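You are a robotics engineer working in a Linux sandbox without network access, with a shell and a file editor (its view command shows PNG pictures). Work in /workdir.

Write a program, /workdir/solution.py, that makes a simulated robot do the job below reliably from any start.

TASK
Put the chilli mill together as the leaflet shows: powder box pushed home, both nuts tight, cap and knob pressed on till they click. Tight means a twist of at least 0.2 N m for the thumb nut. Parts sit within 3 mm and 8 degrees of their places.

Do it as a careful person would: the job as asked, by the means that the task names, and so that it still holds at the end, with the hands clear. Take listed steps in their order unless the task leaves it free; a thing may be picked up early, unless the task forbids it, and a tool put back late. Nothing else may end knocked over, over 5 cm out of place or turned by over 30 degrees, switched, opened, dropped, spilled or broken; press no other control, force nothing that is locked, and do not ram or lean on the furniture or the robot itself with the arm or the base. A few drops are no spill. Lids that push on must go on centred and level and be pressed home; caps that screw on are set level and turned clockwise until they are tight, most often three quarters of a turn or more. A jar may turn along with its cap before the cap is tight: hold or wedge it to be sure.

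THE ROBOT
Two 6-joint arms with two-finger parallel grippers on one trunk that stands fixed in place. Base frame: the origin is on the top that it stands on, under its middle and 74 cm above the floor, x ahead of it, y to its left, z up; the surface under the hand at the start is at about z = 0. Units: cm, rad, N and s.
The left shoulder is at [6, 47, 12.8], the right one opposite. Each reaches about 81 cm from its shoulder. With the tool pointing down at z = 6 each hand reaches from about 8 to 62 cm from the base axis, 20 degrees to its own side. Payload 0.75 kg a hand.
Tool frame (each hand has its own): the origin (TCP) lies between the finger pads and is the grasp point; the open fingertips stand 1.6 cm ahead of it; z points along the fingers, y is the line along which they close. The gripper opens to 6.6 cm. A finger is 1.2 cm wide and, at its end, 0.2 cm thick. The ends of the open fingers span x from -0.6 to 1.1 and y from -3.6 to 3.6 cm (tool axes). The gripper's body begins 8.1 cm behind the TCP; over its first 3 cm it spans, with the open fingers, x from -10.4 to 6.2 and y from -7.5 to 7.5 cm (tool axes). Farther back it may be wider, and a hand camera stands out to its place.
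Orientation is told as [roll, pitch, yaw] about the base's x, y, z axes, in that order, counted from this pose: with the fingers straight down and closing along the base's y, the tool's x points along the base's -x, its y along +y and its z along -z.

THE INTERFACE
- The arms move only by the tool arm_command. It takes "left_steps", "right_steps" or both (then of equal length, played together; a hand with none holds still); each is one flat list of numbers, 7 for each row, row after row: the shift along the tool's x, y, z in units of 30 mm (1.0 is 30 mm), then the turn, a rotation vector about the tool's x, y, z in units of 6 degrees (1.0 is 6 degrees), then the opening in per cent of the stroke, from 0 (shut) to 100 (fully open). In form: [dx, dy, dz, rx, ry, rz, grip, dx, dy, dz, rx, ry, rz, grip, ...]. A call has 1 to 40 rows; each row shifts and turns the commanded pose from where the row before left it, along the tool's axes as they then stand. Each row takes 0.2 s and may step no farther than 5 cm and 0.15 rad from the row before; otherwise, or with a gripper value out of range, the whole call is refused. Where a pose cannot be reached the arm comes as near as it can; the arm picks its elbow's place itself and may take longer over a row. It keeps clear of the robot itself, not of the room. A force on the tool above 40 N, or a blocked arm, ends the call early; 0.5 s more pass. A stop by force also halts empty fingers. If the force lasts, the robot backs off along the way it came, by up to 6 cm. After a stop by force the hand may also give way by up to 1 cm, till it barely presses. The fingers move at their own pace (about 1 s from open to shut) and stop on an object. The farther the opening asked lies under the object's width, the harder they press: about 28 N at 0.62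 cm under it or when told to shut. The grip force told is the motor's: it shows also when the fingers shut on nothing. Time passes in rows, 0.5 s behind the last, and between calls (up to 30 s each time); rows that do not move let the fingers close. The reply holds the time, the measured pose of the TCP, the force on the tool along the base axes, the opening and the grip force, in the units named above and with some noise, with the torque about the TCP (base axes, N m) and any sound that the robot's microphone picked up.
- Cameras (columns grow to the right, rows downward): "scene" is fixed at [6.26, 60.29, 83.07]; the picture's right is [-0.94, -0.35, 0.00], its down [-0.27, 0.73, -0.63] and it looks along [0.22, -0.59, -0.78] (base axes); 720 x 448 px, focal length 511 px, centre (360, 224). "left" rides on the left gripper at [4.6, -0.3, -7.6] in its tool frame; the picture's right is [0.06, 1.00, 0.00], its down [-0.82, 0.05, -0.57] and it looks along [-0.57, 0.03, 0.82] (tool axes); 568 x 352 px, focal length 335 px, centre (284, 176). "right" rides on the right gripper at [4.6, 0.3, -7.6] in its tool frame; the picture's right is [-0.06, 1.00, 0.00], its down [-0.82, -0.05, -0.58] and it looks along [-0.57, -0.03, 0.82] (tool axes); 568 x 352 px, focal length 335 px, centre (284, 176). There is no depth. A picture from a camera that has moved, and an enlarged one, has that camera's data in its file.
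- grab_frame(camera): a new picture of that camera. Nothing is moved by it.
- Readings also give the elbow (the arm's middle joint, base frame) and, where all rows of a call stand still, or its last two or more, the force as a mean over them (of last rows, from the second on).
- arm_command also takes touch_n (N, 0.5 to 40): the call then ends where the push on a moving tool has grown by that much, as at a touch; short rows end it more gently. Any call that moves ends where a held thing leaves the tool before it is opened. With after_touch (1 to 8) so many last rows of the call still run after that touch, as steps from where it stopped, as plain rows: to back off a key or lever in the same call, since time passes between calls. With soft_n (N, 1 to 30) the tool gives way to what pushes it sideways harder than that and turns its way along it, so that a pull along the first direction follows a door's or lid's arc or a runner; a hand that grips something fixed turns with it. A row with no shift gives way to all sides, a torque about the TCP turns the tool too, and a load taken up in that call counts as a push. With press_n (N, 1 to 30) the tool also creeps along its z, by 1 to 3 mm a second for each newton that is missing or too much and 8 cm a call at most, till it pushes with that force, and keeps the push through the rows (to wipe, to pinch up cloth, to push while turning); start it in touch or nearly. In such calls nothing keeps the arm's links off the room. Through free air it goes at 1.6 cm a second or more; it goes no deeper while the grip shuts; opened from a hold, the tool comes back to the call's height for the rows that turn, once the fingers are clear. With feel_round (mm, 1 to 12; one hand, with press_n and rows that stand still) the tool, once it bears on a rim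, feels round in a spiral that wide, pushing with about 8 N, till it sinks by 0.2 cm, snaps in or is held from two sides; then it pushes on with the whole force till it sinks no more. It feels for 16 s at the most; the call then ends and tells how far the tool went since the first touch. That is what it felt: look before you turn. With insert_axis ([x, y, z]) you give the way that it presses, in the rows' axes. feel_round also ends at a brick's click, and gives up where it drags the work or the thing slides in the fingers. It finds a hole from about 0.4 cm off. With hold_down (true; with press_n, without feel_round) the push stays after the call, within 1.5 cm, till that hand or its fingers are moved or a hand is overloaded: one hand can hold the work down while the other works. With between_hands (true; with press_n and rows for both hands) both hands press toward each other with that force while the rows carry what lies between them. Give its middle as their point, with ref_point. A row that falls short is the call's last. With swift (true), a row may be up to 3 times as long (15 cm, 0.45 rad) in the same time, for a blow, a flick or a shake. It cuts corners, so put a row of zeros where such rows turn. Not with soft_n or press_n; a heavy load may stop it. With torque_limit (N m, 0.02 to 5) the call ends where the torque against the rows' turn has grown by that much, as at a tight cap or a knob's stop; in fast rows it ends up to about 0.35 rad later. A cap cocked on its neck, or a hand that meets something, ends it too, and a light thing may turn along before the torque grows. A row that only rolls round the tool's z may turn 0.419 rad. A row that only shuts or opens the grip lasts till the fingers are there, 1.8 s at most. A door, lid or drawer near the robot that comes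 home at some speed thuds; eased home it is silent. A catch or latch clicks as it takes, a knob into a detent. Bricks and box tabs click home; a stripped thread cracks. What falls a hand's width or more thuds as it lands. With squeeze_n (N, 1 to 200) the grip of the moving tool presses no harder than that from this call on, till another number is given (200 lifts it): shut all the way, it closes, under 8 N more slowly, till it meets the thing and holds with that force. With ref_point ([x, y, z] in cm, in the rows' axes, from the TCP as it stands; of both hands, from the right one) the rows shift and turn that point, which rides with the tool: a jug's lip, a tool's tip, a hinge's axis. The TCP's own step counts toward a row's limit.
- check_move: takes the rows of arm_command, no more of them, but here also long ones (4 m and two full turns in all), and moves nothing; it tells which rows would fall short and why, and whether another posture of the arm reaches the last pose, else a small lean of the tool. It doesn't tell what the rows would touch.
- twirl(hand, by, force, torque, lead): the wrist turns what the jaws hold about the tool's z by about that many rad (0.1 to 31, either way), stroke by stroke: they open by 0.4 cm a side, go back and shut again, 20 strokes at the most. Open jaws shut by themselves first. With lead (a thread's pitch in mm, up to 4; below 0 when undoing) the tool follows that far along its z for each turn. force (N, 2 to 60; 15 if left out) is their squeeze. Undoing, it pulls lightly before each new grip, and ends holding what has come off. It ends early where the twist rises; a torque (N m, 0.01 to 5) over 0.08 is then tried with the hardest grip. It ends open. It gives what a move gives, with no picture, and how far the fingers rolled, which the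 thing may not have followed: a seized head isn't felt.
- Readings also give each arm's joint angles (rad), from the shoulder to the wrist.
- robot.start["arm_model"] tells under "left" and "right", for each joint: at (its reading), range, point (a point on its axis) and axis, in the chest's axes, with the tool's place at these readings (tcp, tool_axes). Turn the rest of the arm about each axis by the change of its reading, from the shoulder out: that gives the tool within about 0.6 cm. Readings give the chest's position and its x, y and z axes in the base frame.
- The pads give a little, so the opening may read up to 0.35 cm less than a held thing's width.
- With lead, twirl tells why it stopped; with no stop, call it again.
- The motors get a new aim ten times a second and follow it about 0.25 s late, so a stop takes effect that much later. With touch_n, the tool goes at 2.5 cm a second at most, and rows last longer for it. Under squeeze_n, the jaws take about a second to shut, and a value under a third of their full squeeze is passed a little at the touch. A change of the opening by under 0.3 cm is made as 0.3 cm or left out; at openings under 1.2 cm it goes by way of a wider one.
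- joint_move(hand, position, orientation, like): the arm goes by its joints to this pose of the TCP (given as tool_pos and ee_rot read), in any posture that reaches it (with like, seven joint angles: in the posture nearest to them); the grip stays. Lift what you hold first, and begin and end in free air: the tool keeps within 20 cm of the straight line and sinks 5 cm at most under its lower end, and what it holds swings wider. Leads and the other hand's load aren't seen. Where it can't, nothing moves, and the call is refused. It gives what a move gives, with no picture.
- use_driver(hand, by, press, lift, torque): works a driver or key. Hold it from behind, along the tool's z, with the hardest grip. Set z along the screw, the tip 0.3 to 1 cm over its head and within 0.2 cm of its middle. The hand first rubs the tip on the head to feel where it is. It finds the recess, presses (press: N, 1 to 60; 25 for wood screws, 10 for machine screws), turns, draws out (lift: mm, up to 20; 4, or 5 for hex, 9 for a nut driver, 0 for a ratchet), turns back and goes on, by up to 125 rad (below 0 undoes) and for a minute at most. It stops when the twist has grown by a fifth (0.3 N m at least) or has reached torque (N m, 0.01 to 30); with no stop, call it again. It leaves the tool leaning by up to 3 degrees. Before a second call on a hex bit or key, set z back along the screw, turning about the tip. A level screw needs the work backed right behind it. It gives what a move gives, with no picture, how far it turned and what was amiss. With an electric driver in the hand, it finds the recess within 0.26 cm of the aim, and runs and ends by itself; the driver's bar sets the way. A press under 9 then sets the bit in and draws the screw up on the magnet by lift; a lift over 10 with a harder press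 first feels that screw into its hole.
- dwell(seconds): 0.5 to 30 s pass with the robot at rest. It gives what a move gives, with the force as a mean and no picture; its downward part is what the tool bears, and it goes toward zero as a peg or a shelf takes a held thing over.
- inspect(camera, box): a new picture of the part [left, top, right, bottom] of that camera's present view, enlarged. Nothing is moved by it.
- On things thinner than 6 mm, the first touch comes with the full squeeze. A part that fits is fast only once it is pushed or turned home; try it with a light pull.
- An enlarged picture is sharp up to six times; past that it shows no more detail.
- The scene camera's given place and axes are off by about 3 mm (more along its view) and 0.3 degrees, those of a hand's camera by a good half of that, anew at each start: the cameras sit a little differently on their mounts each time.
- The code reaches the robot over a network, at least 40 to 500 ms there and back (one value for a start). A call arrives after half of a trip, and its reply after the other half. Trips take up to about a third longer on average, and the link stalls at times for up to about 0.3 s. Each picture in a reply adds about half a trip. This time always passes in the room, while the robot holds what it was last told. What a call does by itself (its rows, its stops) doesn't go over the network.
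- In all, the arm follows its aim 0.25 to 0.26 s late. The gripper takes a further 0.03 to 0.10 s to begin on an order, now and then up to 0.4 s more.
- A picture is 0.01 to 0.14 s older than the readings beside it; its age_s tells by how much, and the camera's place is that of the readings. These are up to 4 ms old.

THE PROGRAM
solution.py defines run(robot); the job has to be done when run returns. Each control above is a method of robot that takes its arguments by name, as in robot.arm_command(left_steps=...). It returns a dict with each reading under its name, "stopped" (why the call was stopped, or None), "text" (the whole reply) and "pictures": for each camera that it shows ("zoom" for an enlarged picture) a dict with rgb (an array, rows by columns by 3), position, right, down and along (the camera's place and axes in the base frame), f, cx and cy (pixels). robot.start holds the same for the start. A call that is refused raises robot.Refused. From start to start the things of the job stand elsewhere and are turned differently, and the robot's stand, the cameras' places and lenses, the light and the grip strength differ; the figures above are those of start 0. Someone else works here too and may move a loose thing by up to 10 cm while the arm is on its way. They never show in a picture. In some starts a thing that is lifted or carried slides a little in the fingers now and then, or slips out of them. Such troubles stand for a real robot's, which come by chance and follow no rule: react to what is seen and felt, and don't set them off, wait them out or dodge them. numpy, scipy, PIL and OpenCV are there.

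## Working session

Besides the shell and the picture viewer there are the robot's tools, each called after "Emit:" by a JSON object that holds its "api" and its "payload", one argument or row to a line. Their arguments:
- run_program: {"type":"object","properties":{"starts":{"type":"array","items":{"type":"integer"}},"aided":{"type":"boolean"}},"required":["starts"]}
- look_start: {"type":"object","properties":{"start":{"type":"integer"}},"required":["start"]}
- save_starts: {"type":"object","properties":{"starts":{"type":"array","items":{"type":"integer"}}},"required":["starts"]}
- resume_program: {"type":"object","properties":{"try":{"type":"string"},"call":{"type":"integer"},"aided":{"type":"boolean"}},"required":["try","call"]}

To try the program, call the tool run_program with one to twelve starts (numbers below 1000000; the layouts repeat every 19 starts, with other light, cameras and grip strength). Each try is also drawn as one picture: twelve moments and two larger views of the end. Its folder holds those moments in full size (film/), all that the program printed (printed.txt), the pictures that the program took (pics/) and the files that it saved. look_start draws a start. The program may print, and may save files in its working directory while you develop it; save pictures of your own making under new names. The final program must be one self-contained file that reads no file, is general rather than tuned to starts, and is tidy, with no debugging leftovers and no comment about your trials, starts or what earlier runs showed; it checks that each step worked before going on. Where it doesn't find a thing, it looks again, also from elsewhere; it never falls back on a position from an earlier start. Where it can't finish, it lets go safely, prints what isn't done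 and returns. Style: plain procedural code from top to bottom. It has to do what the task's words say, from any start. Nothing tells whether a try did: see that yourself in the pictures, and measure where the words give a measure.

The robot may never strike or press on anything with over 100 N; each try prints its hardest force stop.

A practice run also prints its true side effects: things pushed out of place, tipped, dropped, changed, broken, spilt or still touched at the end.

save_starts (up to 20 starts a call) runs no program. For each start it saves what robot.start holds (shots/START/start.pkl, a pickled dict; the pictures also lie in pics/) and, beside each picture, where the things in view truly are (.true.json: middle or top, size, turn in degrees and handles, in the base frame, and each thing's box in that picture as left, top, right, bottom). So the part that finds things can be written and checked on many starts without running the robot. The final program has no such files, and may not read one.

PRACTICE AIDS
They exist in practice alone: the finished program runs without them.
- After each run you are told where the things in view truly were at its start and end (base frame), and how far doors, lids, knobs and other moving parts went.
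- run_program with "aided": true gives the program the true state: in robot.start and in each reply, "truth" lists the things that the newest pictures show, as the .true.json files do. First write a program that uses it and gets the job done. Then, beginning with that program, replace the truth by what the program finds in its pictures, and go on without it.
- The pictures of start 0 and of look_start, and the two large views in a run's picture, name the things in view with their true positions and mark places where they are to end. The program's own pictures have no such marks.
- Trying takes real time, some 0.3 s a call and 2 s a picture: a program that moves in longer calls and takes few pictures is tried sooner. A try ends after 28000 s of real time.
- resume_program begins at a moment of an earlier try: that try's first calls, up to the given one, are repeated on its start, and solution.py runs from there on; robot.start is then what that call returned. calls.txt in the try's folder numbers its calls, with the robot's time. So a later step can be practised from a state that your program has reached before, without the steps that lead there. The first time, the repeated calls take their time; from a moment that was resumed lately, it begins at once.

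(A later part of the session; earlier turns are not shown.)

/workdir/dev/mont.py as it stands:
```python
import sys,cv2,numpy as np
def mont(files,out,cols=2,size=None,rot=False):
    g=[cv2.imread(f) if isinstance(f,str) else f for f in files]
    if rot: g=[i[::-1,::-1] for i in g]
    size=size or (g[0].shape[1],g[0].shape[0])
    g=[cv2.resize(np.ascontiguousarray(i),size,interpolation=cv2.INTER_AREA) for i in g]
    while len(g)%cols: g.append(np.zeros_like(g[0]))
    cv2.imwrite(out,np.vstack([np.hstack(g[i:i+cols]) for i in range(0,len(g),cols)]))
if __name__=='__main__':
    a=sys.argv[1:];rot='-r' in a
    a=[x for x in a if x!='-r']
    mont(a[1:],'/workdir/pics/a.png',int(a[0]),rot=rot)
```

```bash
cd /workdir && cat src/65_mill.py src/70_taking.py
```

```text
# ---------------------------------------------------------------- bringing the mill within reach of both hands

WORK_YAWS = np.radians([170, 175, 180, 185])        # the front faces the left arm and the posts stand abreast of the right one


def room_for_mill(mill):
    """The least gap between the mill's foot and a tray."""
    along = np.linspace(-1, 1, 15)
    outline = np.vstack([np.c_[7.5 * along, 0 * along + 6.5 * side, 0 * along] for side in (-1, 1)])
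    return min((np.abs(carry(inverse(state["things"][hand + " tray"]) @ mill, outline)[:, :2]) - (14, 15.5)).max(1).min()
               for hand in HANDS)


def work_stretch(mill):
    """The longest stretch that either arm needs to hold a part over the mill."""
    spots = (("left", (0, 0, 20.0)), ("right", (0, 0, 22.5)), ("right", (POST_X, 0, 19.3)), ("right", (-POST_X, 0, 19.3)))
    return max(stretch(hand, frame(carry(mill, point), FINGERS_DOWN)) for hand, point in spots)


def workplace():
    return min((frame((x, y, 0), yaw=yaw) for x in np.arange(18, 21.1, 1.0) for y in np.arange(-7, 7, 0.25) for yaw in WORK_YAWS),
               key=lambda mill: work_stretch(mill) + 0.35 * abs(mill[0, 3] - 19) + 5 * max(0, 1.0 - room_for_mill(mill)))


def legs(mill, goal):
    """The mill's way to the goal in short legs. It turns midway between the trays, where it has room."""
    middle = np.mean([state["things"][hand + " tray"][1, 3] for hand in HANDS])
    poses = []
    while len(poses) < 30:
        spin = wrap(yaw_of(goal) - yaw_of(mill))
        shift = (goal[:3, 3] if abs(spin) < 0.35 else np.array([22.0, middle, 0])) - mill[:3, 3]
        if abs(spin) < 0.1 and np.all(np.abs(shift[:2]) < (1.0, 0.6)):
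            break
        mill = frame(mill[:3, 3] + np.clip(shift, (-2.5, -1.5, 0), (2.5, 1.5, 0)), yaw=yaw_of(mill) + np.clip(spin, -0.28, 0.28))
        poses.append(mill)
    return poses


def legs_within_reach(hand, grip, poses):
    """How many of the mill's poses the hand can follow in this grip, and the longest stretch among them."""
    last, longest = None, 0.0
    for count, mill in enumerate(poses):
        joints = posture(hand, mill @ grip)
        if joints is None or abs(joints[5]) > 2.6 or last is not None and abs(joints[5] - last[5]) > 1:
            return count, -longest
        last, longest = joints, max(longest, stretch(hand, mill @ grip))
    return len(poses), -longest


def take_mill(goal):
    """Pinch the top plate between its outer edge and its hole, with the hand that can take it farthest."""
    way = [mill_place()] + legs(mill_place(), goal)
    grips = [(hand, hand_pose((0, side * 3.95, 8.7), yaw) @ frame((-0.2, 0, 0)))
             for hand in HANDS for side in (-1, 1) for yaw in (0, np.pi)]
    hand, grip = max(grips, key=lambda choice: legs_within_reach(*choice, way))
    if legs_within_reach(hand, grip, way)[0] < 2:
        raise Trouble("the mill is out of reach")
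    make_room(other(hand))
    travel(hand, within_reach(hand, shifted(mill_place() @ grip, 10 * UP)), HIGH - 3, opening=STROKE)
    mill = sight_mill(look(hand))
    if mill is None or np.linalg.norm(mill[:2, 3] - way[0][:2, 3]) > 1.5:
        return None
    slide(hand, shifted(mill @ grip, 3.5 * UP), opening=5.2)
    mill = sight_mill(look(hand))
    if mill is None:
        return None
    creep(hand, shifted(mill @ grip, 1.6 * UP), gaps=(0.8, 0.0), within=0.1)
    slide(hand, mill @ grip, step=0.5, allow=0, touch_n=8)
    if 3.2 < set_fingers(hand, 0, squeeze_n=200) < 5.0:
        return hand
    let_go(hand, 5.2, 10 * UP)
    return None


def drag_mill(hand, goal):
    """Lead the pinched mill leg by leg, looking after each, for as long as the hand can follow."""
    height = tool(hand)[2, 3]
    for _ in range(24):
        mill, start = mill_place(), tool(hand)
        way = legs(mill, goal)
        grip = inverse(mill) @ start
        if not way or legs_within_reach(hand, grip, [mill, way[0]])[0] < 2:
            return
        reply = follow(hand, line(start, shifted(way[0] @ grip, 0.3 * (height - start[2, 3]) * UP), 1.0), rest=1)
        set_mill_place(tool(hand) @ inverse(grip), 0.7, 0.07)
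        mill = sight_mill(look(hand), learning=False)
        if mill is None:
            return
        set_mill_place(mill, 0.7, 0.07)
        if reply["stopped"] or state["arms"][hand]["width"] < 3.0:
            return


def place_mill():
    goal = workplace()
    for _ in range(7):
        miss = twist_between(mill_place(), goal)
        near = abs(miss[0]) < 1.6 and abs(miss[1]) < 1.2 and abs(miss[5]) < 0.14
        if near and work_stretch(mill_place()) < REACH - 0.5 or not legs(mill_place(), goal):
            return
        hand = take_mill(goal)
        if hand:
            drag_mill(hand, goal)
            let_go(hand, 5.2, 10 * UP)
            set_mill_place(mill_place(), 0.7, 0.07)
        if not hand or sight_mill(look(hand)) is None:
            hand = min(HANDS, key=lambda hand: np.linalg.norm(tool(hand)[:2, 3] - mill_place()[:2, 3]))
            study_mill(hand)
    raise Trouble("the mill could not be brought within reach of both hands")


# ---------------------------------------------------------------- taking parts

ALL_ROUND = np.arange(16) * np.pi / 8
ACROSS = (0.0, np.pi)                       # facing along the posts, square to the view of the hand that watches
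PAD = frame((-0.2, 0, 0))                   # the pads' middle lies a little to the side of the TCP


def upright_grips(height, yaws=ALL_ROUND):
    return [hand_pose((0, 0, height), yaw) @ PAD for yaw in yaws]


# For each part: the hand that fits it, the tool's possible poses on it, its width there, the ways that the tool
# may face at the mill, and the height over its seat at which it is brought in.
PARTS = {
    "box": {"hand": "left", "grips": [hand_pose((-1.9 * np.cos(yaw), -3.7, 3.0), yaw) for yaw in ACROSS], "width": 1.0},
    "spindle": {"hand": "left", "grips": upright_grips(9.6, ALL_ROUND[::4]), "width": 0.9, "facings": ACROSS, "over": 4.2},
    "ring": {"hand": "left", "grips": [hand_pose((0, 0, 2.6), yaw, 0.7) @ frame((-0.1, 0, -0.1)) for yaw in ALL_ROUND],
             "width": 4.2, "facings": (np.pi / 2,), "over": 13.3},
    "hopper": {"hand": "left", "width": 0.25, "facings": (0.0,), "over": 12.3,
               "grips": [frame(yaw=yaw) @ frame((0, -4.15, 4.8), turn([0.27, 0, 0]) @ FINGERS_DOWN) @ PAD for yaw in ALL_ROUND]},
    "bar": {"hand": "right", "grips": upright_grips(1.1, ACROSS), "width": 2.4, "facings": ACROSS, "over": 6.7},
    "nut": {"hand": "right", "grips": [hand_pose((0, 0, 1.9), yaw) for yaw in ALL_ROUND], "width": 2.6,
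            "facings": ACROSS, "over": 2.8},
    "spacer": {"hand": "right", "grips": upright_grips(1.9), "width": 1.9, "facings": ACROSS, "over": 6.0},
    "crank": {"hand": "right", "grips": upright_grips(2.2, ACROSS), "width": 2.0, "facings": ACROSS, "over": 4.0},
    "cap": {"hand": "right", "grips": upright_grips(2.05), "width": 1.8, "facings": ACROSS, "over": 2.5},
    "knob": {"hand": "right", "grips": upright_grips(3.2), "width": 2.65, "facings": ACROSS, "over": 4.0},
}


def along(pose, distance):
    return pose @ frame((0, 0, distance))


def held_pose(hand):
    return tool(hand) @ state["arms"][hand]["held"]["pose"]


def tool_for(hand, pose):
    """Where the tool has to be for the held part to have this pose."""
    return pose @ inverse(state["arms"][hand]["held"]["pose"])


def sought_as(name):
    return "stand" if name == "spindle" else kind_of(name)


def strain(hand, poses):
    """How awkward it is for the arm to take up these poses."""
    cost = 0.0
    for pose in poses:
        joints = posture(hand, pose)
        if joints is None:
            return np.inf
        cost += max(0, stretch(hand, pose) - 54) ** 2 / 10 + 0.3 * joints[3] ** 2 + 0.1 * joints[5] ** 2
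    return cost


def surface(shape, pose):
    return carry(pose, np.vstack([edges_of(solid, eye, 0.6)[0] for solid in shape for eye in ((90, 0, 0), (0, 90, 0))]))


def neighbours(hand, name, view, pose):
    """Points on what stands round a part: the mill, the tray's rim and the other loose parts in the view."""
    points = [surface(built(), mill_place()), surface(SHAPES["tray"], state["things"][hand + " tray"])]
    points[1][:, 2] = np.where(points[1][:, 2] > points[1][:, 2].mean(), TRAY_RIM, 0.0)
    loose = {sought_as(part) for part in SEATS if part not in state["fitted"] and part != name
             and PARTS[kind_of(part)]["hand"] == hand}
    for kind in sorted(loose):
        near = spot(view, kind, lambda spots: np.abs(np.linalg.norm((spots - pose[:3, 3])[:, :2], axis=1) - 9) < 7)
        if near is not None:
            points.append(surface(SHAPES[kind], near))
    return np.vstack(points)


def crowding(pose, opening, points):
    """How badly the hand at this pose comes too near the points."""
    points = carry(inverse(pose), points)
    gap = min(np.maximum(solid["corners"].min(0) - points, points - solid["corners"].max(0)).max(1).min()
              for solid in hand_shape(opening))
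    return 10 * max(0, 1.0 - gap) ** 2


def seat_of(name):
    """A part's place in the mill's frame. The knob's follows the crank, which droops a little."""
    if name == "knob" and "crank" in state["fitted"]:
        return frame(carry(state["fitted"]["crank"], (PIN_X, 0, 2.7)) - 2.0 * UP)
    return SEATS[name]


def seats_for(name, grip):
    """The turns of the part's seat at which the tool, in this grip, faces as it may."""
    facings = PARTS[kind_of(name)].get("facings")
    return [frame(seat_of(name)[:3, 3], yaw=yaw - facing(grip)) for yaw in facings] if facings else [seat_of(name)]


def awkwardness(hand, pose, width, points, failed):
    """The cost of gripping at this pose of the tool: for the arm, for what stands near, and if the like has failed."""
    return (strain(hand, [pose, shifted(pose, 3 * UP)]) + crowding(pose, width + 1.6, points)
            + crowding(along(pose, -3.5), STROKE, points)
            + sum(4.0 for tried in failed if np.linalg.norm(twist_between(tried, pose)[3:]) < 0.6))


def best_grip(hand, name, pose, points, failed):
    """The grip and the turn of the seat that suit the arm best, both where the part lies and at the mill, and their cost."""
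    part, choices = PARTS[kind_of(name)], []
    for grip in part["grips"]:
        here = awkwardness(hand, pose @ grip, part["width"], points, failed)
        for seat in seats_for(name, grip):
            there = mill_place() @ seat @ grip
            choices.append((here + strain(hand, [there, shifted(there, part.get("over", 2) * UP)]), grip, seat, here))
    cost, grip, seat, here = min(choices, key=lambda choice: choice[0])
    return grip, seat, here if cost < np.inf else cost


def seen_at(view, kind, guess, shift, height, tilt=None):
    """The part's pose if the view shows it near the guess, else None."""
    found = fit([view], SHAPES[kind], guess, pose_doubt(kind, shift, height, tilt))
    return found["pose"] if rating(view, kind, found) > 0.8 * SOUGHT[kind][2] else None


def holds(hand, width):
    return -0.4 < state["arms"][hand]["width"] - width < 0.25


def grasp(hand, name, pose, grip, width):
    """Close in on a part by sight and shut the fingers on it where it is that wide; tells whether it is in the hand."""
    kind, opening = sought_as(name), width + 1.6
    travel(hand, within_reach(hand, along(pose @ grip, -7)), HIGH - 4, opening=STROKE)
    pose = seen_at(look(hand), kind, pose, 0.6, 0.3)
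    if pose is None:
        return None
    slide(hand, within_reach(hand, along(pose @ grip, -3.5)))
    pose = seen_at(look(hand), kind, pose, 0.25, 0.25)
    if pose is None:
        return None
    set_fingers(hand, opening)
    if creep(hand, pose @ grip, way=(pose @ grip)[:3, 2], gaps=(2.2, 1.3, 0.6, 0.25, 0.0), beyond=0.2) < 0.4:
        set_fingers(hand, 0, squeeze_n=200)
    if holds(hand, width):
        state["arms"][hand]["held"] = {"name": name, "pose": inverse(grip), "width": width, "from": pose}
        slide(hand, within_reach(hand, shifted(tool(hand), 3.5 * UP)), step=0.9)
        if holds(hand, width):
            return True
    let_go(hand, opening, -5 * tool(hand)[:3, 2])
    return False


def glint_on_hub(view, pose):
    """How much lighter than the rest the lightest part of the crank's hub is: much, where the pin is taken for it."""
    x, y = np.meshgrid(*[np.linspace(-0.7, 0.7, 12)] * 2)
    lightness = sample(view["tones"], project(view, carry(pose, np.dstack([x, y, 0 * x + 1.55]))))[..., 0]
    return np.percentile(lightness, 92) - np.percentile(lightness, 40)


def study_crank(hand, rough):
    """The crank's pose by a closer look, or None: it may lie aslant, and from afar its two ends look alike."""
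    centre = np.array([PIN_X / 2, 0, 0.7])
    middle = carry(rough, centre)
    lookout(hand, *middle[:2])
    view, best, pose = look(hand, middle, 3.0), 1.0, None
    for half_turn in (0, np.pi):
        for cant in (0.0, -0.4, 0.4):
            guess = frame(middle, yaw=yaw_of(rough) + half_turn) @ frame(axes=turn([cant, 0, 0])) @ frame(-centre)
            found = fit([view], SHAPES["crank"], guess, pose_doubt("crank", 0.6, 0.7))
            merit = rating(view, "crank", found) - glint_on_hub(view, found["pose"])
            if merit > best:
                best, pose = merit, found["pose"]
    return pose


def bare_places(hand, view):
    """Poses in which the crank would lie flat on the tray where the view shows nothing else, the barest first."""
    bare = cv2.blur(painted(view, PAINTS["tray"]).astype(np.float32), (5, 5)) > 0.8
    x, y = np.meshgrid(np.arange(-3.0, 9.6, 0.7), np.arange(-2.8, 2.9, 0.7))
    ground, tray, places = np.dstack([x, y, 0 * x]).reshape(-1, 3), state["things"][hand + " tray"], []
    for x, y in np.mgrid[-10:11:2, -12:13:2].reshape(2, -1).T:
        for yaw in ALL_ROUND[::2]:
            pose = frame((x, y, 0), yaw=yaw)
            if np.all(np.abs(carry(pose, ground)[:, :2]) < (13, 14.5)):
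                pose = frame((*carry(tray, (x, y, 0))[:2], TRAY_FLOOR), yaw=yaw_of(tray) + yaw)
                pixels = project(view, carry(pose, ground))
                column, row = pixels[in_sight(view, pixels)].astype(int).T
                places.append((1 - bare[row, column].sum() / len(ground), pose))
    return sorted(places, key=lambda place: place[0])[:80]


def lay_crank_flat(hand, view, pose, points, failed):
    """Lift the crank by its pin and lay it where the fingers have room at its hub."""
    grips = [frame((PIN_X, 0, 0)) @ grip for grip in upright_grips(3.05, ALL_ROUND[::2])]
    grip = min(grips, key=lambda grip: awkwardness(hand, pose @ grip, 0.7, points, failed) + 3 * abs(grip[1, 1]))
    if posture(hand, pose @ grip) is None:
        raise Trouble("the crank lies out of reach")

    def cost(share, place):
        return (60 * share + awkwardness(hand, place @ grip, 0.7, points, ()) + best_grip(hand, "crank", place, points, ())[2]
                + 0.3 * abs(wrap(yaw_of(place) - yaw_of(pose))) + 0.03 * np.linalg.norm(place[:3, 3] - pose[:3, 3]))

    place = min(bare_places(hand, view), key=lambda choice: cost(*choice))[1]
    outcome = grasp(hand, "crank", pose, grip, 0.7)
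    if outcome:
        travel(hand, shifted(place @ grip, 1.8 * UP), 9.0, step=2.2)
        creep(hand, place @ grip, gaps=(1.0, 0.5, 0.1), within=0.5)
        let_go(hand, 2.3, 5 * UP)
    failed[:] = [] if outcome else failed + [pose @ grip] * (outcome is False)


def take(hand, name):
    """Find a part and pick it up; tells its seat, turned to suit the grip."""
    failed, laid = [], 0
    for _ in range(8):
        view, pose = search_for(hand, sought_as(name))
        points = neighbours(hand, name, view, pose)
        pose = study_crank(hand, pose) if name == "crank" else pose
        if pose is None:
            continue
        grip, seat, cost = best_grip(hand, name, pose, points, failed)
        if name == "crank" and (cost > 1.5 + 3 * laid or tilt_of(pose) > 0.2):
            lay_crank_flat(hand, view, pose, points, failed)
            laid += 1
            continue
        if cost == np.inf:
            raise Trouble("the %s lies out of reach" % name)
        outcome = grasp(hand, name, pose, grip, PARTS[kind_of(name)]["width"])
        if outcome:
            return seat
        failed += [pose @ grip] * (outcome is False)
    raise Trouble("the %s could not be picked up" % name)
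```

```bash
cd /workdir && cat src/75_fitting.py src/80_steps.py src/90_run.py
```

```text
# ---------------------------------------------------------------- bringing a held part to its seat

def watch_mill(hand, point):
    """Set this hand's camera on a point of the mill, from its own side, while the other hand works there."""
    make_room(other(hand))
    yaw = yaw_of(mill_place()) + SIDE[hand] * np.pi / 2
    leans = (0.3, 0.4, 0.5) if point[2] < 8 else (0.6, 0.5, 0.7, 0.4)
    if not any(watch(hand, carry(mill_place(), point), yaw + swing, 31, leans) for swing in (0, 0.3, -0.3)):
        raise Trouble("the %s hand cannot watch the mill" % hand)
    set_mill_place(mill_place(), 0.5, 0.03)
    if sight_mill(look(hand)) is None:
        raise Trouble("the mill is not to be seen")
    state["watcher"] = (hand, point)


def anchor(view):
    """Set the view's camera so that it shows the mill just where that is taken to be, if it shows enough of it."""
    found = fit_mill(view)
    if found["share"] < 0.4 or found["count"] < 25:
        return False
    view["camera"] = mill_place() @ inverse(found["pose"]) @ view["camera"]
    return True


def both_views(hand):
    """An enlarged view from the other hand, which watches, and this hand's own: those that show the mill."""
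    watched = look(other(hand), carry(mill_place(), state["watcher"][1]), 1.8)
    sight_mill(watched, learning=False)
    return [view for view in (watched, look(hand)) if anchor(view)]


def measure(views, name, guess, doubt):
    return fit(views, SHAPES[kind_of(name)], guess, doubt, lambda view: in_the_way(view, name) + [(built(name), mill_place())])


def grip_doubt(hand, slip):
    """The doubt of the held part's pose: a little all round, and `slip` in the plane of the finger pads."""
    motion = lever(held_pose(hand)[:3, 3] - tool(hand)[:3, 3]) @ np.kron(np.eye(2), tool(hand)[:3, :3])
    return spread(0.12, 0.006) + motion @ spread((slip, 0, slip), (slip / 8, slip / 4, slip / 12)) @ motion.T


def gauge(hand):
    """Measure how the held part lies toward the mill; tells whether it was seen in the hand."""
    held, views = state["arms"][hand]["held"], both_views(hand)
    firm, slipped = (measure(views, held["name"], held_pose(hand), grip_doubt(hand, slip)) for slip in (0.04, 0.4))
    found = slipped if slipped["share"] > firm["share"] + 0.08 else firm
    seen = holds(hand, held["width"]) and found["share"] > 0.38 and found["count"] > 11
    if seen:
        held["pose"] = inverse(tool(hand)) @ found["pose"]
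    return seen


def above(hand, seat, height):
    """The tool's pose that holds the part that high over its seat."""
    return tool_for(hand, shifted(mill_place() @ seat, height * UP))


def height_over(hand, seat):
    return held_pose(hand)[2, 3] - seat[2, 3]


def bring(hand, name, seat):
    """Carry the held part in from the hand's own side, to hang over its seat."""
    hover = above(hand, seat, PARTS[kind_of(name)]["over"])
    travel(hand, shifted(hover, -8 * SIDE[hand] * mill_place()[:3, 1]), hover[2, 3])
    slide(hand, hover, step=2.0)
    view = look(hand)
    found = fit_mill(view)
    if found["share"] > 0.55 and found["count"] > 25:
        learn(view, found)


def foot(hand):
    return state["arms"][hand]["held"]["pose"][:3, 3]


def sink(hand, seat, height, step=0.35, give=0.015):
    """Creep down till the held part is that high over its seat, keeping its foot over the seat."""
    count = max(1, int(np.ceil((height_over(hand, seat) - height) / step)))
    creep(hand, above(hand, seat, height), foot(hand), gaps=step * np.arange(count)[::-1], within=0.3, give=give)


def enter(hand, seat, mouth, wide=0.25, swing=0.0):
    """Lower the held part into a fit that begins `mouth` over its seat.

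    On the rim it is rubbed round lightly, in circles of up to `wide`, and turned to and fro by up to `swing`."""
    sink(hand, seat, mouth + 0.15, give=0.04)
    nudge(hand, [above(hand, seat, mouth - depth) for depth in (0.1, 0.4)], foot(hand), give=0.03, rest=1)
    for share in (0.0, 0.3, 0.55, 0.8, 1.0):
        height = height_over(hand, seat)
        if height < mouth - 0.22:
            return True
        ring = [shifted(seat, share * wide * heading(angle)) @ frame(yaw=share * swing * np.sin(angle))
                for angle in np.linspace(0, 2 * np.pi, 14 if share else 0)]
        poses = [above(hand, place, height - (0.1 if share else 0.25)) for place in ring + [seat]]
        nudge(hand, poses, foot(hand), RUBBING if share else FINE, 0.06, rest=1)
    return height_over(hand, seat) < mouth - 0.22


def lower(hand, seat, height):
    """Go straight down from where the fit has taken the part, till it is that high over its seat."""
    goal = shifted(tool(hand), (height - height_over(hand, seat)) * UP)
    nudge(hand, line(tool(hand), goal, 0.4), foot(hand))
    nudge(hand, [goal], foot(hand), give=0.03, rest=1)


def seated(hand, name, seat):
    """Look whether the part lies at its seat, and note where it is."""
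    found = measure(both_views(hand), name, mill_place() @ seat, spread(0.2, 0.025))
    pose = inverse(mill_place()) @ found["pose"]
    if found["share"] > 0.4 and np.linalg.norm(pose[:3, 3] - seat[:3, 3]) < 0.25 and tilt_of(pose) < 0.08:
        state["fitted"][name] = pose
    return name in state["fitted"]


# ---------------------------------------------------------------- the steps of the leaflet

# For each part that goes on from above: the height over its seat at which it is first measured, the fits that it
# passes on its way down (height, width of the search, turn of the search), and the height at which it is let go.
WAYS_DOWN = {
    "spindle": (4.2, [(1.6, 0.25, 0)], -0.1),
    "ring": (3.5, [(0.8, 0.25, 0)], 0.1),
    "hopper": (4.5, [(1.3, 0.25, 0)], -0.05),
    "bar": (6.7, [(5.75, 0.25, 0), (4.35, 0.15, 0), (2.75, 0.15, 0), (1.85, 0.06, 0.06)], -0.05),
    "nut": (2.8, [(1.15, 0.25, 0)], 0.35),
    "spacer": (6.0, [(5.05, 0.25, 0), (3.65, 0.15, 0), (2.05, 0.15, 0)], 0.0),
    "crank": (4.0, [(3.0, 0.25, 0), (1.6, 0.06, 0.2)], 0.0),
    "cap": (2.5, [(1.45, 0.25, 0)], 0.45),
    "knob": (4.0, [(2.0, 0.25, 0)], 0.55),
}
ROLL_END = 2.7                              # how far the last joint turns either way in a stroke
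NUT_GAP = 3.6                               # at this opening the rolling fingers clear both the nut and the spindle


def insist(worked, otherwise):
    if not worked:
        raise Trouble(otherwise)


def go_down(hand, name, seat):
    """Measure the held part over its seat and lower it through its fits; tells whether it went through them all."""
    near, fits, rest = WAYS_DOWN[kind_of(name)]
    if abs(height_over(hand, seat) - near) > 0.6:
        slide(hand, above(hand, seat, near), 1.5)
    insist(gauge(hand) or gauge(hand), "the %s is not seen in the hand" % name)
    sink(hand, seat, fits[0][0] + 0.7, 0.5)
    insist(gauge(hand) or gauge(hand), "the %s is not seen in the hand" % name)
    if not all(enter(hand, seat, mouth, wide, swing) for mouth, wide, swing in fits):
        return False
    lower(hand, seat, rest)
    return True


def lift_off(hand, height):
    """Draw the held part straight up till its foot is that high over the table."""
    relax(hand)
    slide(hand, within_reach(hand, shifted(tool(hand), max(height - held_pose(hand)[2, 3], 0.3) * UP)), 0.8)


def put_on(hand, name, seat):
    """Carry the held part to the mill and lower it into its place."""
    bring(hand, name, seat)
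    for _ in range(3):
        if go_down(hand, name, seat):
            return
        lift_off(hand, seat[2, 3] + WAYS_DOWN[kind_of(name)][0])
    raise Trouble("the %s does not go into its place" % name)


def leave(hand, name):
    let_go(hand, PARTS[kind_of(name)]["width"] + (0.8 if name == "ring" else 1.3), -6.5 * tool(hand)[:3, 2])


def box_at(hand, depth, height):
    """The tool's pose that holds the box, nose down a little, with its far end that deep in the mill."""
    return tool_for(hand, mill_place() @ frame((0, FACE_Y + depth, 1.6 + height), turn([-0.02, 0, 0])) @ frame((0, -5.8, 0)))


def start_box(hand):
    """Feed the held box into its opening; tells whether its far end went in."""
    slide(hand, box_at(hand, -2.6, 0.4), 1.0)
    insist(gauge(hand), "the box is not seen in the hand")
    end, inward = carry(state["arms"][hand]["held"]["pose"], (0, 5.8, 0)), mill_place()[:3, 1]
    creep(hand, box_at(hand, -0.7, 0.1), end, inward, gaps=(1.1, 0.5, 0.0), within=0.1)
    follow(hand, [box_at(hand, -0.3, -0.1)], allow=FINE)
    gauge(hand)
    creep(hand, box_at(hand, 0.6, -0.08), end, inward, gaps=(0.4, 0.0), within=0.3)
    return gauge(hand) and carry(inverse(mill_place()) @ held_pose(hand), (0, 5.8, 0))[1] > FACE_Y + 0.3


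def push_box(hand):
    """Push the box home with a fingertip on either side of its knob."""
    def pushing(depth):
        return mill_place() @ hand_pose((0, FACE_Y - 0.6 + depth, 3.9), np.pi / 2, 0.6) @ frame((0.3, 0, -1.5))

    travel(hand, pushing(-6.5), 12, opening=3.4)
    slide(hand, pushing(-0.6), 1.0)
    for depth in (-0.3, 0.0, 0.3, 0.6):
        follow(hand, [pushing(depth)], allow=FINE)
    slide(hand, along(tool(hand), -5))


def fit_box(hand, name):
    seat = take(hand, name)
    travel(hand, box_at(hand, -4.5, 1.0), 10)
    insist(any(start_box(hand) for _ in range(3)), "the box does not go into the mill")
    slide(hand, box_at(hand, 5.4, -0.02), 1.0)
    leave(hand, name)
    push_box(hand)
    state["fitted"][name] = seat
    insist(seated(hand, name, seat), "the box is not home")


def fit_loose(hand, name):
    """A part that only has to be laid in its place."""
    seat = take(hand, name)
    put_on(hand, name, seat)
    leave(hand, name)
    insist(seated(hand, name, seat), "the %s is not in its place" % name)


def tighten(hand):
    """Turn the nut on in small steps with the hardest grip; tells whether the twist came well over 0.2 N m."""
    twists = [0.0]
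    while len(twists) < 11 and twists[-1] < 0.36:
        twists.append(roll(hand, 0.04, 0, squeeze_n=200)[hand + "_moment"][2])
    return np.sort(twists)[-2:].mean() > 0.29


def centre_on(hand, nut):
    """Set the open hand's axis on the nut, by sight; tells where the nut is, or None."""
    nut = seen_at(look(hand), "nut", nut, 0.4, 0.25)
    if nut is not None:
        creep(hand, hand_pose(nut[:3, 3] + 2.3 * UP, facing(tool(hand))), gaps=(0.0,), within=0.12, give=0.025, beyond=0.2)
    return nut


def screw_down(hand, seat):
    """Run the nut down its stud in long strokes of the wrist, and tighten it; tells whether it came tight."""
    arm = state["arms"][hand]
    nut, arm["held"], stiff = frame(held_pose(hand)[:3, 3]), None, False
    relax(hand)
    set_fingers(hand, NUT_GAP)
    nut = centre_on(hand, nut)
    for stroke in range(14 if nut is not None else 0):
        roll(hand, (0 if stiff else -ROLL_END) - arm["joints"][5], NUT_GAP)
        nut = centre_on(hand, nut)
        if nut is None or stiff and tighten(hand):
            return nut is not None
        reply = roll(hand, ROLL_END - arm["joints"][5], 0, squeeze_n=14, torque_limit=0.12)
        stiff = "torque" in str(reply["stopped"]) or reply[hand + "_moment"][2] > 0.14 or stroke > 8
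    return False


def fit_nut(hand, name):
    seat = take(hand, name)
    put_on(hand, name, seat)
    tight = screw_down(hand, seat)
    leave(hand, name)
    insist(tight and seated(hand, name, seat), "the %s is not tight" % name)


def point_crank(hand):
    """Turn the crank by its hub till it points to the mill's back; tells whether it does."""
    fitted = state["fitted"]
    for turns_left in range(4, -1, -1):
        found = measure(both_views(hand), "crank", mill_place() @ fitted["crank"], spread(0.08, (0.035, 0.035, 0.12)))
        fitted["crank"] = inverse(mill_place()) @ found["pose"]
        miss = wrap(yaw_of(SEATS["crank"]) - yaw_of(fitted["crank"]))
        if abs(miss) < 0.06 or not turns_left:
            return abs(miss) < 0.11 and found["share"] > 0.35
        hub = mill_place() @ hand_pose(SEATS["crank"][:3, 3] + 2.2 * UP, yaw_of(fitted["crank"]) + np.pi)
        travel(hand, within_reach(hand, shifted(hub, 4.5 * UP)), 0, opening=4.0)
        if creep(hand, hub, gaps=(2.8, 1.5, 0.6, 0.0), within=0.1) < 0.4:
            roll(hand, -miss, 0, squeeze_n=14)
            fitted.update({name: frame(yaw=miss) @ fitted[name] for name in ("crank", "knob") if name in fitted})
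        let_go(hand, 3.6, 5 * UP)


def fit_crank(hand, name):
    fit_loose(hand, name)
    insist(point_crank(hand), "the crank does not point to the mill's back")


def press(hand, touch):
    """Set the shut fingertips down at this pose and press ever harder, till something clicks or the arm's limit is met."""
    clicks = state["clicks"]
    set_fingers(hand, 0)
    creep(hand, touch, (0, 0, FINGERTIP), gaps=(0.9, 0.4, 0.0))
    for _ in range(28):
        if state["clicks"] > clicks or state["reading"]["stopped"]:
            break
        nudge(hand, [frame((*touch[:2, 3], tool(hand)[2, 3] - 0.3), touch[:3, :3])], (0, 0, FINGERTIP), rest=1)
    relax(hand)
    slide(hand, within_reach(hand, shifted(touch, 2.2 * UP)), 1.0)


def fit_pressed(hand, name):
    """A part that has to be pressed on till it clicks."""
    seat = take(hand, name)
    clicks = state["clicks"]
    put_on(hand, name, seat)
    relax(hand)
    touch = hand_pose(tool(hand)[:3, 3], facing(tool(hand)))
    touch[2, 3] = seat[2, 3] + 0.25 + SHAPES[name][0]["profile"][:, 1].max() + FINGERTIP
    let_go(hand, PARTS[name]["width"] + 1.3, (touch[2, 3] + 2.2 - tool(hand)[2, 3]) * UP)
    for _ in range(3):
        if state["clicks"] == clicks:
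            press(hand, touch)
    set_fingers(hand, STROKE)
    insist(seated(hand, name, seat) and state["clicks"] > clicks, "the %s has not clicked home" % name)


# ---------------------------------------------------------------- the whole job

# The parts in the leaflet's order, each with its step and the point of the mill that the other hand watches meanwhile.
STEPS = [
    ("box", fit_box, (0, -6, 6)),
    ("spindle", fit_loose, (0, 0, 11)),
    ("ring", fit_loose, (0, 0, 11)),
    ("hopper", fit_loose, (0, 0, 11)),
    ("bar", fit_loose, (0, 0, 15)),
    ("first nut", fit_nut, (0, 0, 15)),
    ("second nut", fit_nut, (0, 0, 15)),
    ("spacer", fit_loose, (0, 0, 15)),
    ("crank", fit_crank, (0, 0, 17)),
    ("cap", fit_pressed, (0, 0, 17)),
    ("knob", fit_pressed, (0, 0, 17)),
]


def put_back(hand):
    """Lay what the hand holds back where it was taken from."""
    held = state["arms"][hand]["held"]
    if held and holds(hand, held["width"]):
        if np.linalg.norm(held_pose(hand)[:2, 3] - mill_place()[:2, 3]) < 9:
            lift_off(hand, SEATS[held["name"]][2, 3] + PARTS[kind_of(held["name"])].get("over", 0))
        travel(hand, tool_for(hand, shifted(held["from"], 2.5 * UP)), tool(hand)[2, 3], step=2.5)
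        creep(hand, tool_for(hand, held["from"]), foot(hand), gaps=(1.8, 1.0, 0.4, 0.0))
    if held:
        leave(hand, held["name"])


def do_step(name, step, point):
    hand = PARTS[kind_of(name)]["hand"]
    for tries_left in (2, 1, 0):
        try:
            if state.get("watcher") != (other(hand), point):
                watch_mill(other(hand), point)
            return step(hand, name)
        except Trouble:
            put_back(hand)
            if not tries_left or name in state["fitted"]:
                raise


def run(robot):
    set_up(robot)
    to_do = list(STEPS)
    try:
        survey()
        place_mill()
        while to_do:
            do_step(*to_do[0])
            to_do.pop(0)
        insist(point_crank("right"), "the crank does not point to the mill's back")
        print("The mill is put together.")
    except (Trouble, robot.Refused) as trouble:
        print("Stopped: %s. Not done: %s." % (trouble, ", ".join(step[0] for step in to_do) or "the crank's direction"))
    for hand in HANDS:
        make_room(hand)
```

```bash
cd /workdir && cat dev/hooks.py; ls dev; ls runs | tail -30; cat dev/ov.py; cat dev/last.sh; nproc; free -g
```

```text
# ================= development hooks =================
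import pickle, time, traceback, os
np.set_printoptions(precision=2,suppress=True,linewidth=200)
LOG=open('log.txt','a'); _t0=time.time(); _n=[0]
def note(*a):
    print('%4d %5.0f'%(_n[0],state['reading']['clock'] if state else 0),*a,file=LOG,flush=True)
def show(T):
    if T is None: return 'None'
    if T[2,2]<0: return '<%.2f %.2f %.2f y%.1f t%.1f>'%(*T[:3,3],np.degrees(np.arctan2(-T[0,1],T[1,1])),np.degrees(tilt_of(T)))
    return '(%.2f %.2f %.2f y%.1f t%.1f)'%(*T[:3,3],np.degrees(yaw_of(T)),np.degrees(tilt_of(T)))
def overlay(view,items,gap=4):
    im=np.ascontiguousarray(view['rgb'][...,::-1]).copy()
    cs,_=cv2.findContours(view['covered'],cv2.RETR_LIST,cv2.CHAIN_APPROX_SIMPLE);cv2.drawContours(im,cs,-1,(255,100,0),1)
    for i,(sh,T,oth) in enumerate(items):
        e=visible_edges(view,sh,T,oth,gap=gap)
        for a in e['pixels']: im[int(a[1]),int(a[0])]=[(0,255,0),(255,255,0),(255,0,255),(0,255,255)][i%4]
    return im
TRUTH={};NUTS=[]
NAMES={'mill':'chilli mill','box':'powder box','spindle':'burr spindle','ring':'ring burr','hopper':'brass hopper','bar':'red bridge bar','nut':'thumb nut','spacer':'white spacer','crank':'black crank','cap':'domed cap','knob':'wooden crank knob','stand':'burr spindle'}
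class Spy:
    def __init__(s,r): s.r=r; s.start=r.start; s.Refused=r.Refused; s.keep(r.start)
    def keep(s,o):
        n=[t for t in o.get('truth',[]) if t['name']=='thumb nut']
        if n: NUTS[:]=n
        for t in o.get('truth',[]): TRUTH[t['name']]=dict(t,n=_n[0])
    def __getattr__(s,k):
        def f(**a):
            _n[0]+=1
            o=getattr(s.r,k)(**a); s.keep(o)
            ex=[l[:400].replace('the commanded pose','cp').replace('the force on the tool','force') for l in o['text'].split('\n') if l and not l.startswith(('clock','left_','right_','chest','taken','left joints','right joints','stops so far')) and 'times; it has' not in l]
            if (o['stopped'] or ex) and 'torque grew' not in str(ex): note('   !',k,{x:(np.round(y,2).tolist() if not isinstance(y,str) else y) for x,y in a.items() if 'steps' not in x},ex or o['stopped'])
            return o
        return f
def truth(n):
    n=kind_of(n);t=TRUTH.get(NAMES.get(n,n))
    if n=='nut': return [(t['centre'],t['yaw'],t['tilt']) for t in NUTS]
    return t and (t['centre'],t['yaw'],t['tilt'],t['foot_top_z'],'@%d'%t['n'])
def rel(n):
    m=TRUTH.get('chilli mill');n=kind_of(n)
    ts=NUTS if n=='nut' else [TRUTH.get(NAMES[n])]
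    if not m or not ts or not ts[0]: return ''
    M=inverse(frame(m['centre'][:2]+[0],yaw=np.radians(m['yaw'])))
    return 'REL '+' '.join('%s y%d t%d z%s'%(carry(M,t['centre'])[:2],wrap(t['yaw']-m['yaw'],360),t['tilt'],t['foot_top_z']) for t in ts)
_fit=fit;_hv=hand_view;LAST=[]
def flush(keep=0):
    while len(LAST)>keep:
        v=LAST.pop(0);cv2.imwrite('o%04d.jpg'%v['n'],overlay(dict(v,camera=np.eye(4)),v['items'][-4:]),[1,92])
def hand_view(h,p):
    flush(2);v=_hv(h,p);v['n']=_n[0];v['items']=[];LAST.append(v)
    pickle.dump(({k:v[k] for k in ('camera','tool','hand','white','covered')},{k:p[k] for k in ('rgb','f','cx','cy')},dict(TRUTH),state['arms'][h]['held'],dict(state['fitted']),mill_place(),state['arms'][h]['width']),open('v%04d.pkl'%_n[0],'wb'))
    return v
def fit(views,shape,guess,doubt,others=lambda v:()):
    f=_fit(views,shape,guess,doubt,others);f['moved']=twist_between(guess,f['pose'])
    for v in views:
        C=inverse(v['camera']);v['last']=f
        v['items']=[i for i in v['items'] if i[0][0] is not shape[0]]+[(shape,C@f['pose'],[(s,C@T) for s,T in others(v)])]
    return f
_sm=sight_mill
def sight_mill(view,learning=True):
    p=_sm(view,learning);f=view.get('last')
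    if learning or view.get('sur',9)>2: note('  mill',view['hand'][0],'%.2f %d s%.1f'%(f['share'],f['count'],view.get('sur',0)),f['moved'][:3],show(p),TRUTH and truth('mill')[:2] if 'chilli mill' in TRUTH else '')
    return p
def save(tag):
    keep={k:v for k,v in state.items() if k not in('robot','reading')}
    pickle.dump((keep,_n[0],TRUTH),open('state_%s.pkl'%tag,'wb'));note('SAVED',tag)
def restore(robot,path):
    keep,n,T=pickle.load(open(path,'rb'));state.clear();state.update(keep,robot=robot);state.setdefault('clicks',0);_n[0]=n;TRUTH.update(T);take_reading(robot.start)

def inm(T): return show(inverse(mill_place())@T) if T is not None else None
_an=anchor
def anchor(view):
    c=view['camera'].copy();r=_an(view);f=view['last'];view['an']='%.2f/%d'%(f['share'],f['count']);return r
_me=measure;MEAS=[]
def measure(views,name,guess,doubt):
    f=_me(views,name,guess,doubt);MEAS.append('%.2f/%d %s'%(f['share'],f['count'],inm(f['pose'])));MEAS[:]=MEAS[-2:];f['views']=views;VIEWS[:]=views
    if not GAUGING[0]: note('  meas',name,inm(guess),'->',MEAS[-1],rel(name),' '.join(v['hand'][0]+v.get('an','') for v in views))
    return f
_ga=gauge;GAUGING=[0];VIEWS=[]
def gauge(h):
    b=inm(held_pose(h));n=state['arms'][h]['held']['name'];GAUGING[0]=1
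    r=_ga(h);GAUGING[0]=0;note('  gauge',n,b,'->',*MEAS,rel(n),' '.join(v['hand'][0]+v.get('an','') for v in VIEWS));return r
def st(tag,h):
    note(tag,inm(held_pose(h)) if state['arms'][h]['held'] else inm(tool(h)),state['reading'].get(h+'_mean force',state['reading'][h+'_force']),state['arms'][h]['width'])
_fm=fit_mill
def fit_mill(view,slack=0.):
    f=_fm(view,slack);view['sur']=f['surprise'];return f
_pl=play;TRACE=[0]
def play(h,path,*a,**k):
    q0=state['arms'][h]['joints'];r=_pl(h,path,*a,**k)
    if TRACE[0] and len(path):
        A=state['arms'][h];M=mill_place()[:3,:3];t=twist_between(forward(h,path[-1]+joint_offsets(h))[0],tool(h))
        note('      .',inm(held_pose(h) if A['held'] else tool(h)),'e',t[:3]@M,'A' if np.all(k.get('allow',1)==1) else 'f','dq',((path[-1]-q0)*1000).round().astype(int)[1:5],'miss',((A['joints']-path[-1])*1000).round().astype(int)[1:5],'lag',(A['lag']*1000).round().astype(int)[1:3],r[h+'_force'][2])
    return r
_bg=best_grip
def best_grip(h,name,P,pts,failed):
    g,s,c=_bg(h,name,P,pts,failed)
    if failed!=(): note('  grip',name,show(P),truth(name),show(P@g),'cost %.1f crowd %.1f'%(c,crowding(P@g,PARTS[kind_of(name)]['width']+1.6,pts)))
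    return g,s,c
_sa=seen_at
def seen_at(v,k,g,a,b,tilt=None):
    P=_sa(v,k,g,a,b,tilt);note('    seen',k,show(v['last']['pose']),'%.2f'%rating(v,k,v['last']),'' if P is not None else 'NOT THERE');return P
_gr=grasp
def grasp(h,name,P,g,w):
    r=_gr(h,name,P,g,w);note('  grasp',name,w,r,state['arms'][h]['width']);return r
_en=enter
def enter(h,seat,mouth,*a,**k):
    n=_n[0];r=_en(h,seat,mouth,*a,**k);st('  enter %.2f %s in %d calls'%(mouth,r,_n[0]-n),h);return r
_lo=lower
def lower(h,*a):
    _lo(h,*a);st('  lowered',h)
_ro=roll
def roll(h,a,o,**k):
    r=_ro(h,a,o,**k)
    if o==0: ROLLS.append('%.2f:%.2f%s'%(a,r[h+'_moment'][2],'S' if r['stopped'] else '')+('/%d'%r[h+'_finger_force'] if ROLLS and ROLLS[-1][:4]!='0.04' else '')+(' z%.1f'%tool(h)[2,3] if a>.1 else ''))
    return r
ROLLS=[];_sd=screw_down
def screw_down(h,seat):
    ROLLS.clear();r=_sd(h,seat);note('  screw',r,' '.join(ROLLS));return r
_ds=do_step
def do_step(name,*a):
    try: _ds(name,*a)
    finally: note('==',name,rel(name)[:60] if 'nut' not in name else rel(name))
    save(name.replace(' ','_'))
_pb=put_back
def put_back(h):
    note('TROUBLE',traceback.format_exc().strip().split('\n')[-1]);_pb(h)
_run=run
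def run(robot):
    try: _run(Spy(robot))
    except Exception: note(traceback.format_exc());print('CRASH')
    flush()
a5.py
a6.py
a7.py
an1.py
an2.pkl
an2.py
an3.py
an4.py
basic.py
edges0.py
f1.py
f2.py
f3.py
f4.py
f5.py
f6.py
hooks.py
kin.py
last.sh
lib0.py
m2.py
m_mill.py
m_parts.py
meas.py
mont.py
none.py
ov.py
s1.py
s2.py
s3.py
s4.py
s5.py
src.py
t1.py
t2.py
t3.py
v1.py
033_start29
034_start29
035_start29
036_start29
037_start29
038_start29
039_start29
040_start29
041_start29
042_start29
043_start29
044_start19
044_start26
044_start29
045_start19
046_start29
047_start29
048_start29
049_start0
049_start1
049_start13
049_start14
049_start15
049_start18
049_start2
049_start3
049_start4
049_start6
049_start8
049_start9
import sys,glob,os
from mont import mont
# ov.py [run] n1 n2 ... : montage of overlays
a=sys.argv[1:];d=sorted(glob.glob('/workdir/runs/*'))[-1]
if a and '_' in a[0]: d='/workdir/runs/'+a.pop(0)
fs=[d+'/o%04d.jpg'%int(x) for x in a] if a else sorted(glob.glob(d+'/o*.jpg'))[-9:]
print([os.path.basename(f) for f in fs]);mont(fs,'/workdir/pics/a.png',3 if len(fs)>4 else 2,rot=True)
#!/bin/bash
# last.sh [n runs] : print the logs
cd /workdir; for d in $(ls -d runs/* | tail -${1:-1}); do echo $d; sed 's,err \[[^]]*\] \[[^]]*\],,' $d/log.txt | cut -c1-${2:-220}; done
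2
               total        used        free      shared  buff/cache   available
Mem:               3           0           3           0           0           3
Swap:              0           0           0
```

```bash
cd /workdir && ls runs/049_start4 | grep -v '^[ov][0-9]' ; cat runs/049_start4/printed.txt | head -20; grep -h -E 'screw' runs/049_*/log.txt runs/04[4-8]*/log.txt | cut -c1-420; cat dev/t1.py; cat dev/src.py; cat dev/f6.py
```

```text
calls.txt
film
film.png
log.txt
pics
printed.txt
solution.py
state_bar.pkl
state_box.pkl
state_cap.pkl
state_crank.pkl
state_first_nut.pkl
state_hopper.pkl
state_knob.pkl
state_ring.pkl
state_second_nut.pkl
state_spacer.pkl
state_spindle.pkl
The mill is put together.
 415   562   screw False 5.40:0.03 z17.5 5.38:0.03/13 z17.3 5.38:0.05/12 z17.2 5.39:0.06/12 z17.3 5.39:0.05/13 z17.2 5.39:0.01/12 z17.2 5.38:0.03/12 z17.2 5.38:-0.06S/13 z17.0 0.04:0.25/27 0.04:0.26 0.04:0.20 0.04:0.16 0.04:0.16 0.04:0.11 0.04:0.03 0.04:0.05 0.04:0.16 0.04:0.24 2.34:-0.02S z17.2
 370   471   screw True 5.40:0.01 z17.6 5.38:0.03/12 z17.6 5.38:0.07/12 z17.1 5.38:0.02/12 z17.3 5.39:0.03/12 z17.3 5.38:0.04/12 z17.0 5.39:0.01/12 z17.0 5.38:0.03S/5 z17.4 5.32:-0.09S/7 z17.0 0.04:0.23/33 0.04:0.28 0.04:0.26 0.04:0.37
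 476   608   screw True 5.39:0.05 z17.4 5.37:0.05/12 z17.4 5.38:0.08/12 z17.3 5.37:0.03/12 z17.4 5.38:0.09/12 z17.1 5.39:0.06/12 z17.2 5.37:-0.04/11 z17.0 5.39:-0.16S/12 z16.9 0.04:0.31/33 0.04:0.37
 426   610   screw True 5.40:0.03 z17.4 5.38:0.01/11 z17.3 5.39:0.02/12 z17.3 5.39:0.00/12 z17.2 5.39:0.05/12 z17.1 5.38:0.06/12 z17.1 5.39:0.00/11 z17.1 5.39:-0.12S/11 z16.9 0.04:0.10/32 0.04:0.02 0.04:0.12 0.04:0.22 0.04:0.27 0.04:0.34 0.04:0.33 0.04:0.38
 517   754   screw True 5.40:0.05 z17.5 5.38:0.01/11 z17.4 5.38:0.03/12 z17.3 5.38:0.03/12 z17.3 5.38:0.06/12 z17.2 5.39:0.08/12 z17.2 5.39:0.04/13 z17.1 5.38:-0.15S/10 z17.1 0.04:0.27/33 0.04:0.34 0.04:0.34 0.04:0.34 0.04:0.42
 351   491   screw True 5.38:0.02 z17.6 5.38:0.03 z17.3 5.38:0.03 z17.3 5.38:0.05 z17.2 5.39:0.06 z17.1 5.40:0.02 z17.2 5.38:0.06 z17.0 5.38:-0.09S z17.0 0.04:0.27 0.04:0.29 0.04:0.31 0.04:0.32 0.04:0.21 0.04:0.19 0.04:0.15 0.04:0.08 0.04:0.17 0.04:0.25
 387   533   screw False 
 354   504   screw True 5.41:0.07 z17.6 5.38:0.08 z17.4 5.38:0.03 z17.5 5.38:0.01 z17.2 5.39:0.07 z17.1 5.38:0.05 z17.1 5.39:0.02 z17.0 5.39:-0.12S z17.0 0.04:0.04 0.04:0.12 0.04:0.17 0.04:0.24 0.04:0.26 0.04:0.29 0.04:0.34 0.04:0.33 0.04:0.38
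 453   658   screw True 5.40:0.04S z17.7 5.38:0.03 z17.6 5.38:0.00 z17.3 5.39:0.00 z17.5 5.39:0.00 z17.2 5.38:0.06 z17.2 5.39:0.09 z17.1 5.39:0.04 z16.8 5.39:-0.17S z16.9 0.04:0.21 0.04:0.16 0.04:0.13 0.04:0.08 0.04:0.18 0.04:0.25 0.04:0.31 0.04:0.36
 358   467   screw True 5.37:-0.01 z17.6 5.39:0.03 z17.5 5.38:0.03 z17.3 5.38:0.04 z17.3 5.38:0.06 z17.2 5.39:0.03 z17.0 5.38:-0.01 z17.0 5.38:-0.09S z16.9 0.04:0.25 0.04:0.33 0.04:0.23 0.04:0.25 0.04:0.22 0.04:0.16 0.04:0.19 0.04:0.09 0.04:0.13 0.04:0.08
 460   609   screw True 5.37:0.01 z17.2 5.38:0.06 z17.2 5.38:0.02 z17.3 5.38:0.03 z17.2 5.39:0.07 z17.1 5.39:0.01 z17.0 5.39:0.05 z16.8 5.38:-0.02S z17.0 0.04:0.01 0.04:0.06 0.04:0.12 0.04:0.12 0.04:0.12 0.04:0.14 0.04:0.18 0.04:0.18 0.04:0.12 0.04:0.08 2.34:0.16 z16.7 0.04:0.14 0.04:0.26 0.04:0.32 0.04:0.33 0.04:0.23 0.04:0.27 0.04:0.27 0.04:0.17 0.04:0.26 0.04:0.15
_pr=press
def press(h,t):
    TRACE[0]=1;_pr(h,t);TRACE[0]=0
def run(robot):
    robot=Spy(robot);h='right'
    try:
        restore(robot,'/workdir/runs/044_start29/state_spacer.pkl');A=state['arms'][h]
        for s in STEPS[8:]: do_step(*s)
        note(point_crank(h),list(state['reading'].keys()))
        for hand in HANDS: make_room(hand)
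    except Exception: note(traceback.format_exc())
    flush()
import glob,pickle,sys
for _f in sorted(glob.glob('/workdir/src/*.py')): exec(compile(open(_f).read(),_f,'exec'))
np.set_printoptions(precision=2,suppress=True,linewidth=200)
np.seterr(all='ignore')
from mont import mont
def campose(p): return frame(p['position'],square_up(np.stack([p['right'],p['down'],p['along']],1)))
def overlay(view,items,k=1,gap=3):
    im=cv2.resize(np.ascontiguousarray(view['rgb'][...,::-1]),None,fx=k,fy=k,interpolation=cv2.INTER_CUBIC)
    cs,_=cv2.findContours(view['covered'],cv2.RETR_LIST,cv2.CHAIN_APPROX_SIMPLE);cv2.drawContours(im,[c*k for c in cs],-1,(255,100,0),1)
    for i,(sh,T) in enumerate(items):
        e=visible_edges(view,sh,T,[it for j,it in enumerate(items) if j!=i],gap=gap)
        for a in e['pixels']: im[int(a[1]*k),int(a[0]*k)]=[(0,255,0),(255,255,0),(255,0,255),(0,255,255)][i%4]
    return im
def lv(run,n):
    import glob
    d=glob.glob('/workdir/runs/%s*'%run)[0]
    k,p,T,held,fitted,M,w=pickle.load(open('%s/v%04d.pkl'%(d,n),'rb'))
    v=make_view(p,k['camera']);v.update(k,truth=T,held=held,fitted=fitted,mill=M,width=w);return v
def show(T):
    return '(%.2f %.2f %.2f y%.1f t%.1f)'%(*T[:3,3],np.degrees(yaw_of(T)),np.degrees(tilt_of(T)))
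def refine(make,p0,vp,doubt,rounds=4,prior=.15):
    """fit shape parameters p (dict) over views [(view,pose,others)]"""
    p=dict(p0);keys=list(p);vp=[list(x) for x in vp]
    for r in range(rounds):
        N=np.eye(len(keys))/prior**2;b=-N@np.array([p[k]-p0[k] for k in keys]);sh=make(p);shares=[]
        for x in vp:
            v,P=x[0],x[1];oth=x[2] if len(x)>2 else ()
            f=fit([v],sh,P,doubt,lambda v:oth);P=x[1]=f['pose'];shares.append(f['share'])
            e=visible_edges(v,sh,P,oth,gap=3);miss,cl=snap(v,e,5 if r<2 else 3)
            A=np.einsum('ni,nij->nj',e['normals'],pixel_motion(v,e['points'],P[:3,3]));B=[]
            near=carry(inverse(P),v['camera'][:3,3]);loc=carry(inverse(P),e['points'])
            from scipy.spatial import cKDTree
            def cloud(s): 
                q=[edges_of(so,near,.01) for so in s if so['weight']>0];return np.vstack([a for a,_ in q]),np.vstack([a for _,a in q])
            for k in keys:
                c,t=cloud(make({**p,k:p[k]+.02}));i=cKDTree(c).query(loc)[1];d=c[i]-loc;d-=t[i]*(d*t[i]).sum(1)[:,None]
                B.append(((project(v,carry(P,loc+d))-e['pixels'])*e['normals']).sum(1)/.02)
            B=np.array(B).T;w=e['weights']*cl/(1+(miss/(2.5 if r<2 else 1))**2)**2
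            H=np.linalg.inv(A.T@(w[:,None]*A)+np.linalg.inv(doubt));AB=A.T@(w[:,None]*B)
            N+=B.T@(w[:,None]*B)-AB.T@H@AB;b+=B.T@(w*miss)-AB.T@H@(A.T@(w*miss))
        d=np.linalg.solve(N,b)
        for k,x in zip(keys,d): p[k]+=x
    sd=np.sqrt(np.diag(np.linalg.inv(N)))
    print(' '.join('%s=%.3f(%.3f)'%(k,p[k],s) for k,s in zip(keys,sd)),np.array(shares))
    return p,vp
from src import *
def pair(run,n):
    vs=[]
    for m in (n-1,n):
        v=lv(run,m);M=v['mill'];sh=SHAPES['mill']+[s for k,T in v['fitted'].items() if k!='box' or 'ring' in v['fitted'] or 1 for s in placed(SHAPES[kind_of(k)],T)]
        f=fit([v],sh,M,spread(.3,.012));v['camera']=inverse(f['pose'])@v['camera'];vs.append(v)
    return vs,[(SHAPES['mill']+[s for k,T in v['fitted'].items() if k!='box' for s in placed(SHAPES[kind_of(k)],T)],np.eye(4))]
if __name__=='__main__':
  for run,n in (('049_start4',167),('049_start13',99),('049_start14',94),('049_start0',132),('049_start8',268)):
    vs,o=pair(run,n)
    for d in (spread(.2,.025),spread((.05,.5,.02),(.004,.004,.01))):
        f=fit(vs,SHAPES['box'],SEATS['box'],d,lambda v:o);print(run,show(f['pose']),'%.2f'%f['share'],end=' | ')
    print()
  for run,n in (('049_start14',175),('049_start4',255),('049_start13',179)):
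    vs,o=pair(run,n)
    for d in (spread(.2,.025),spread((.25,.25,.6),(.13,.13,.1))):
        f=fit(vs,SHAPES['ring'],SEATS['ring'],d,lambda v:o);print(run,show(f['pose']),'%.2f'%f['share'],end=' | ')
    print()
```

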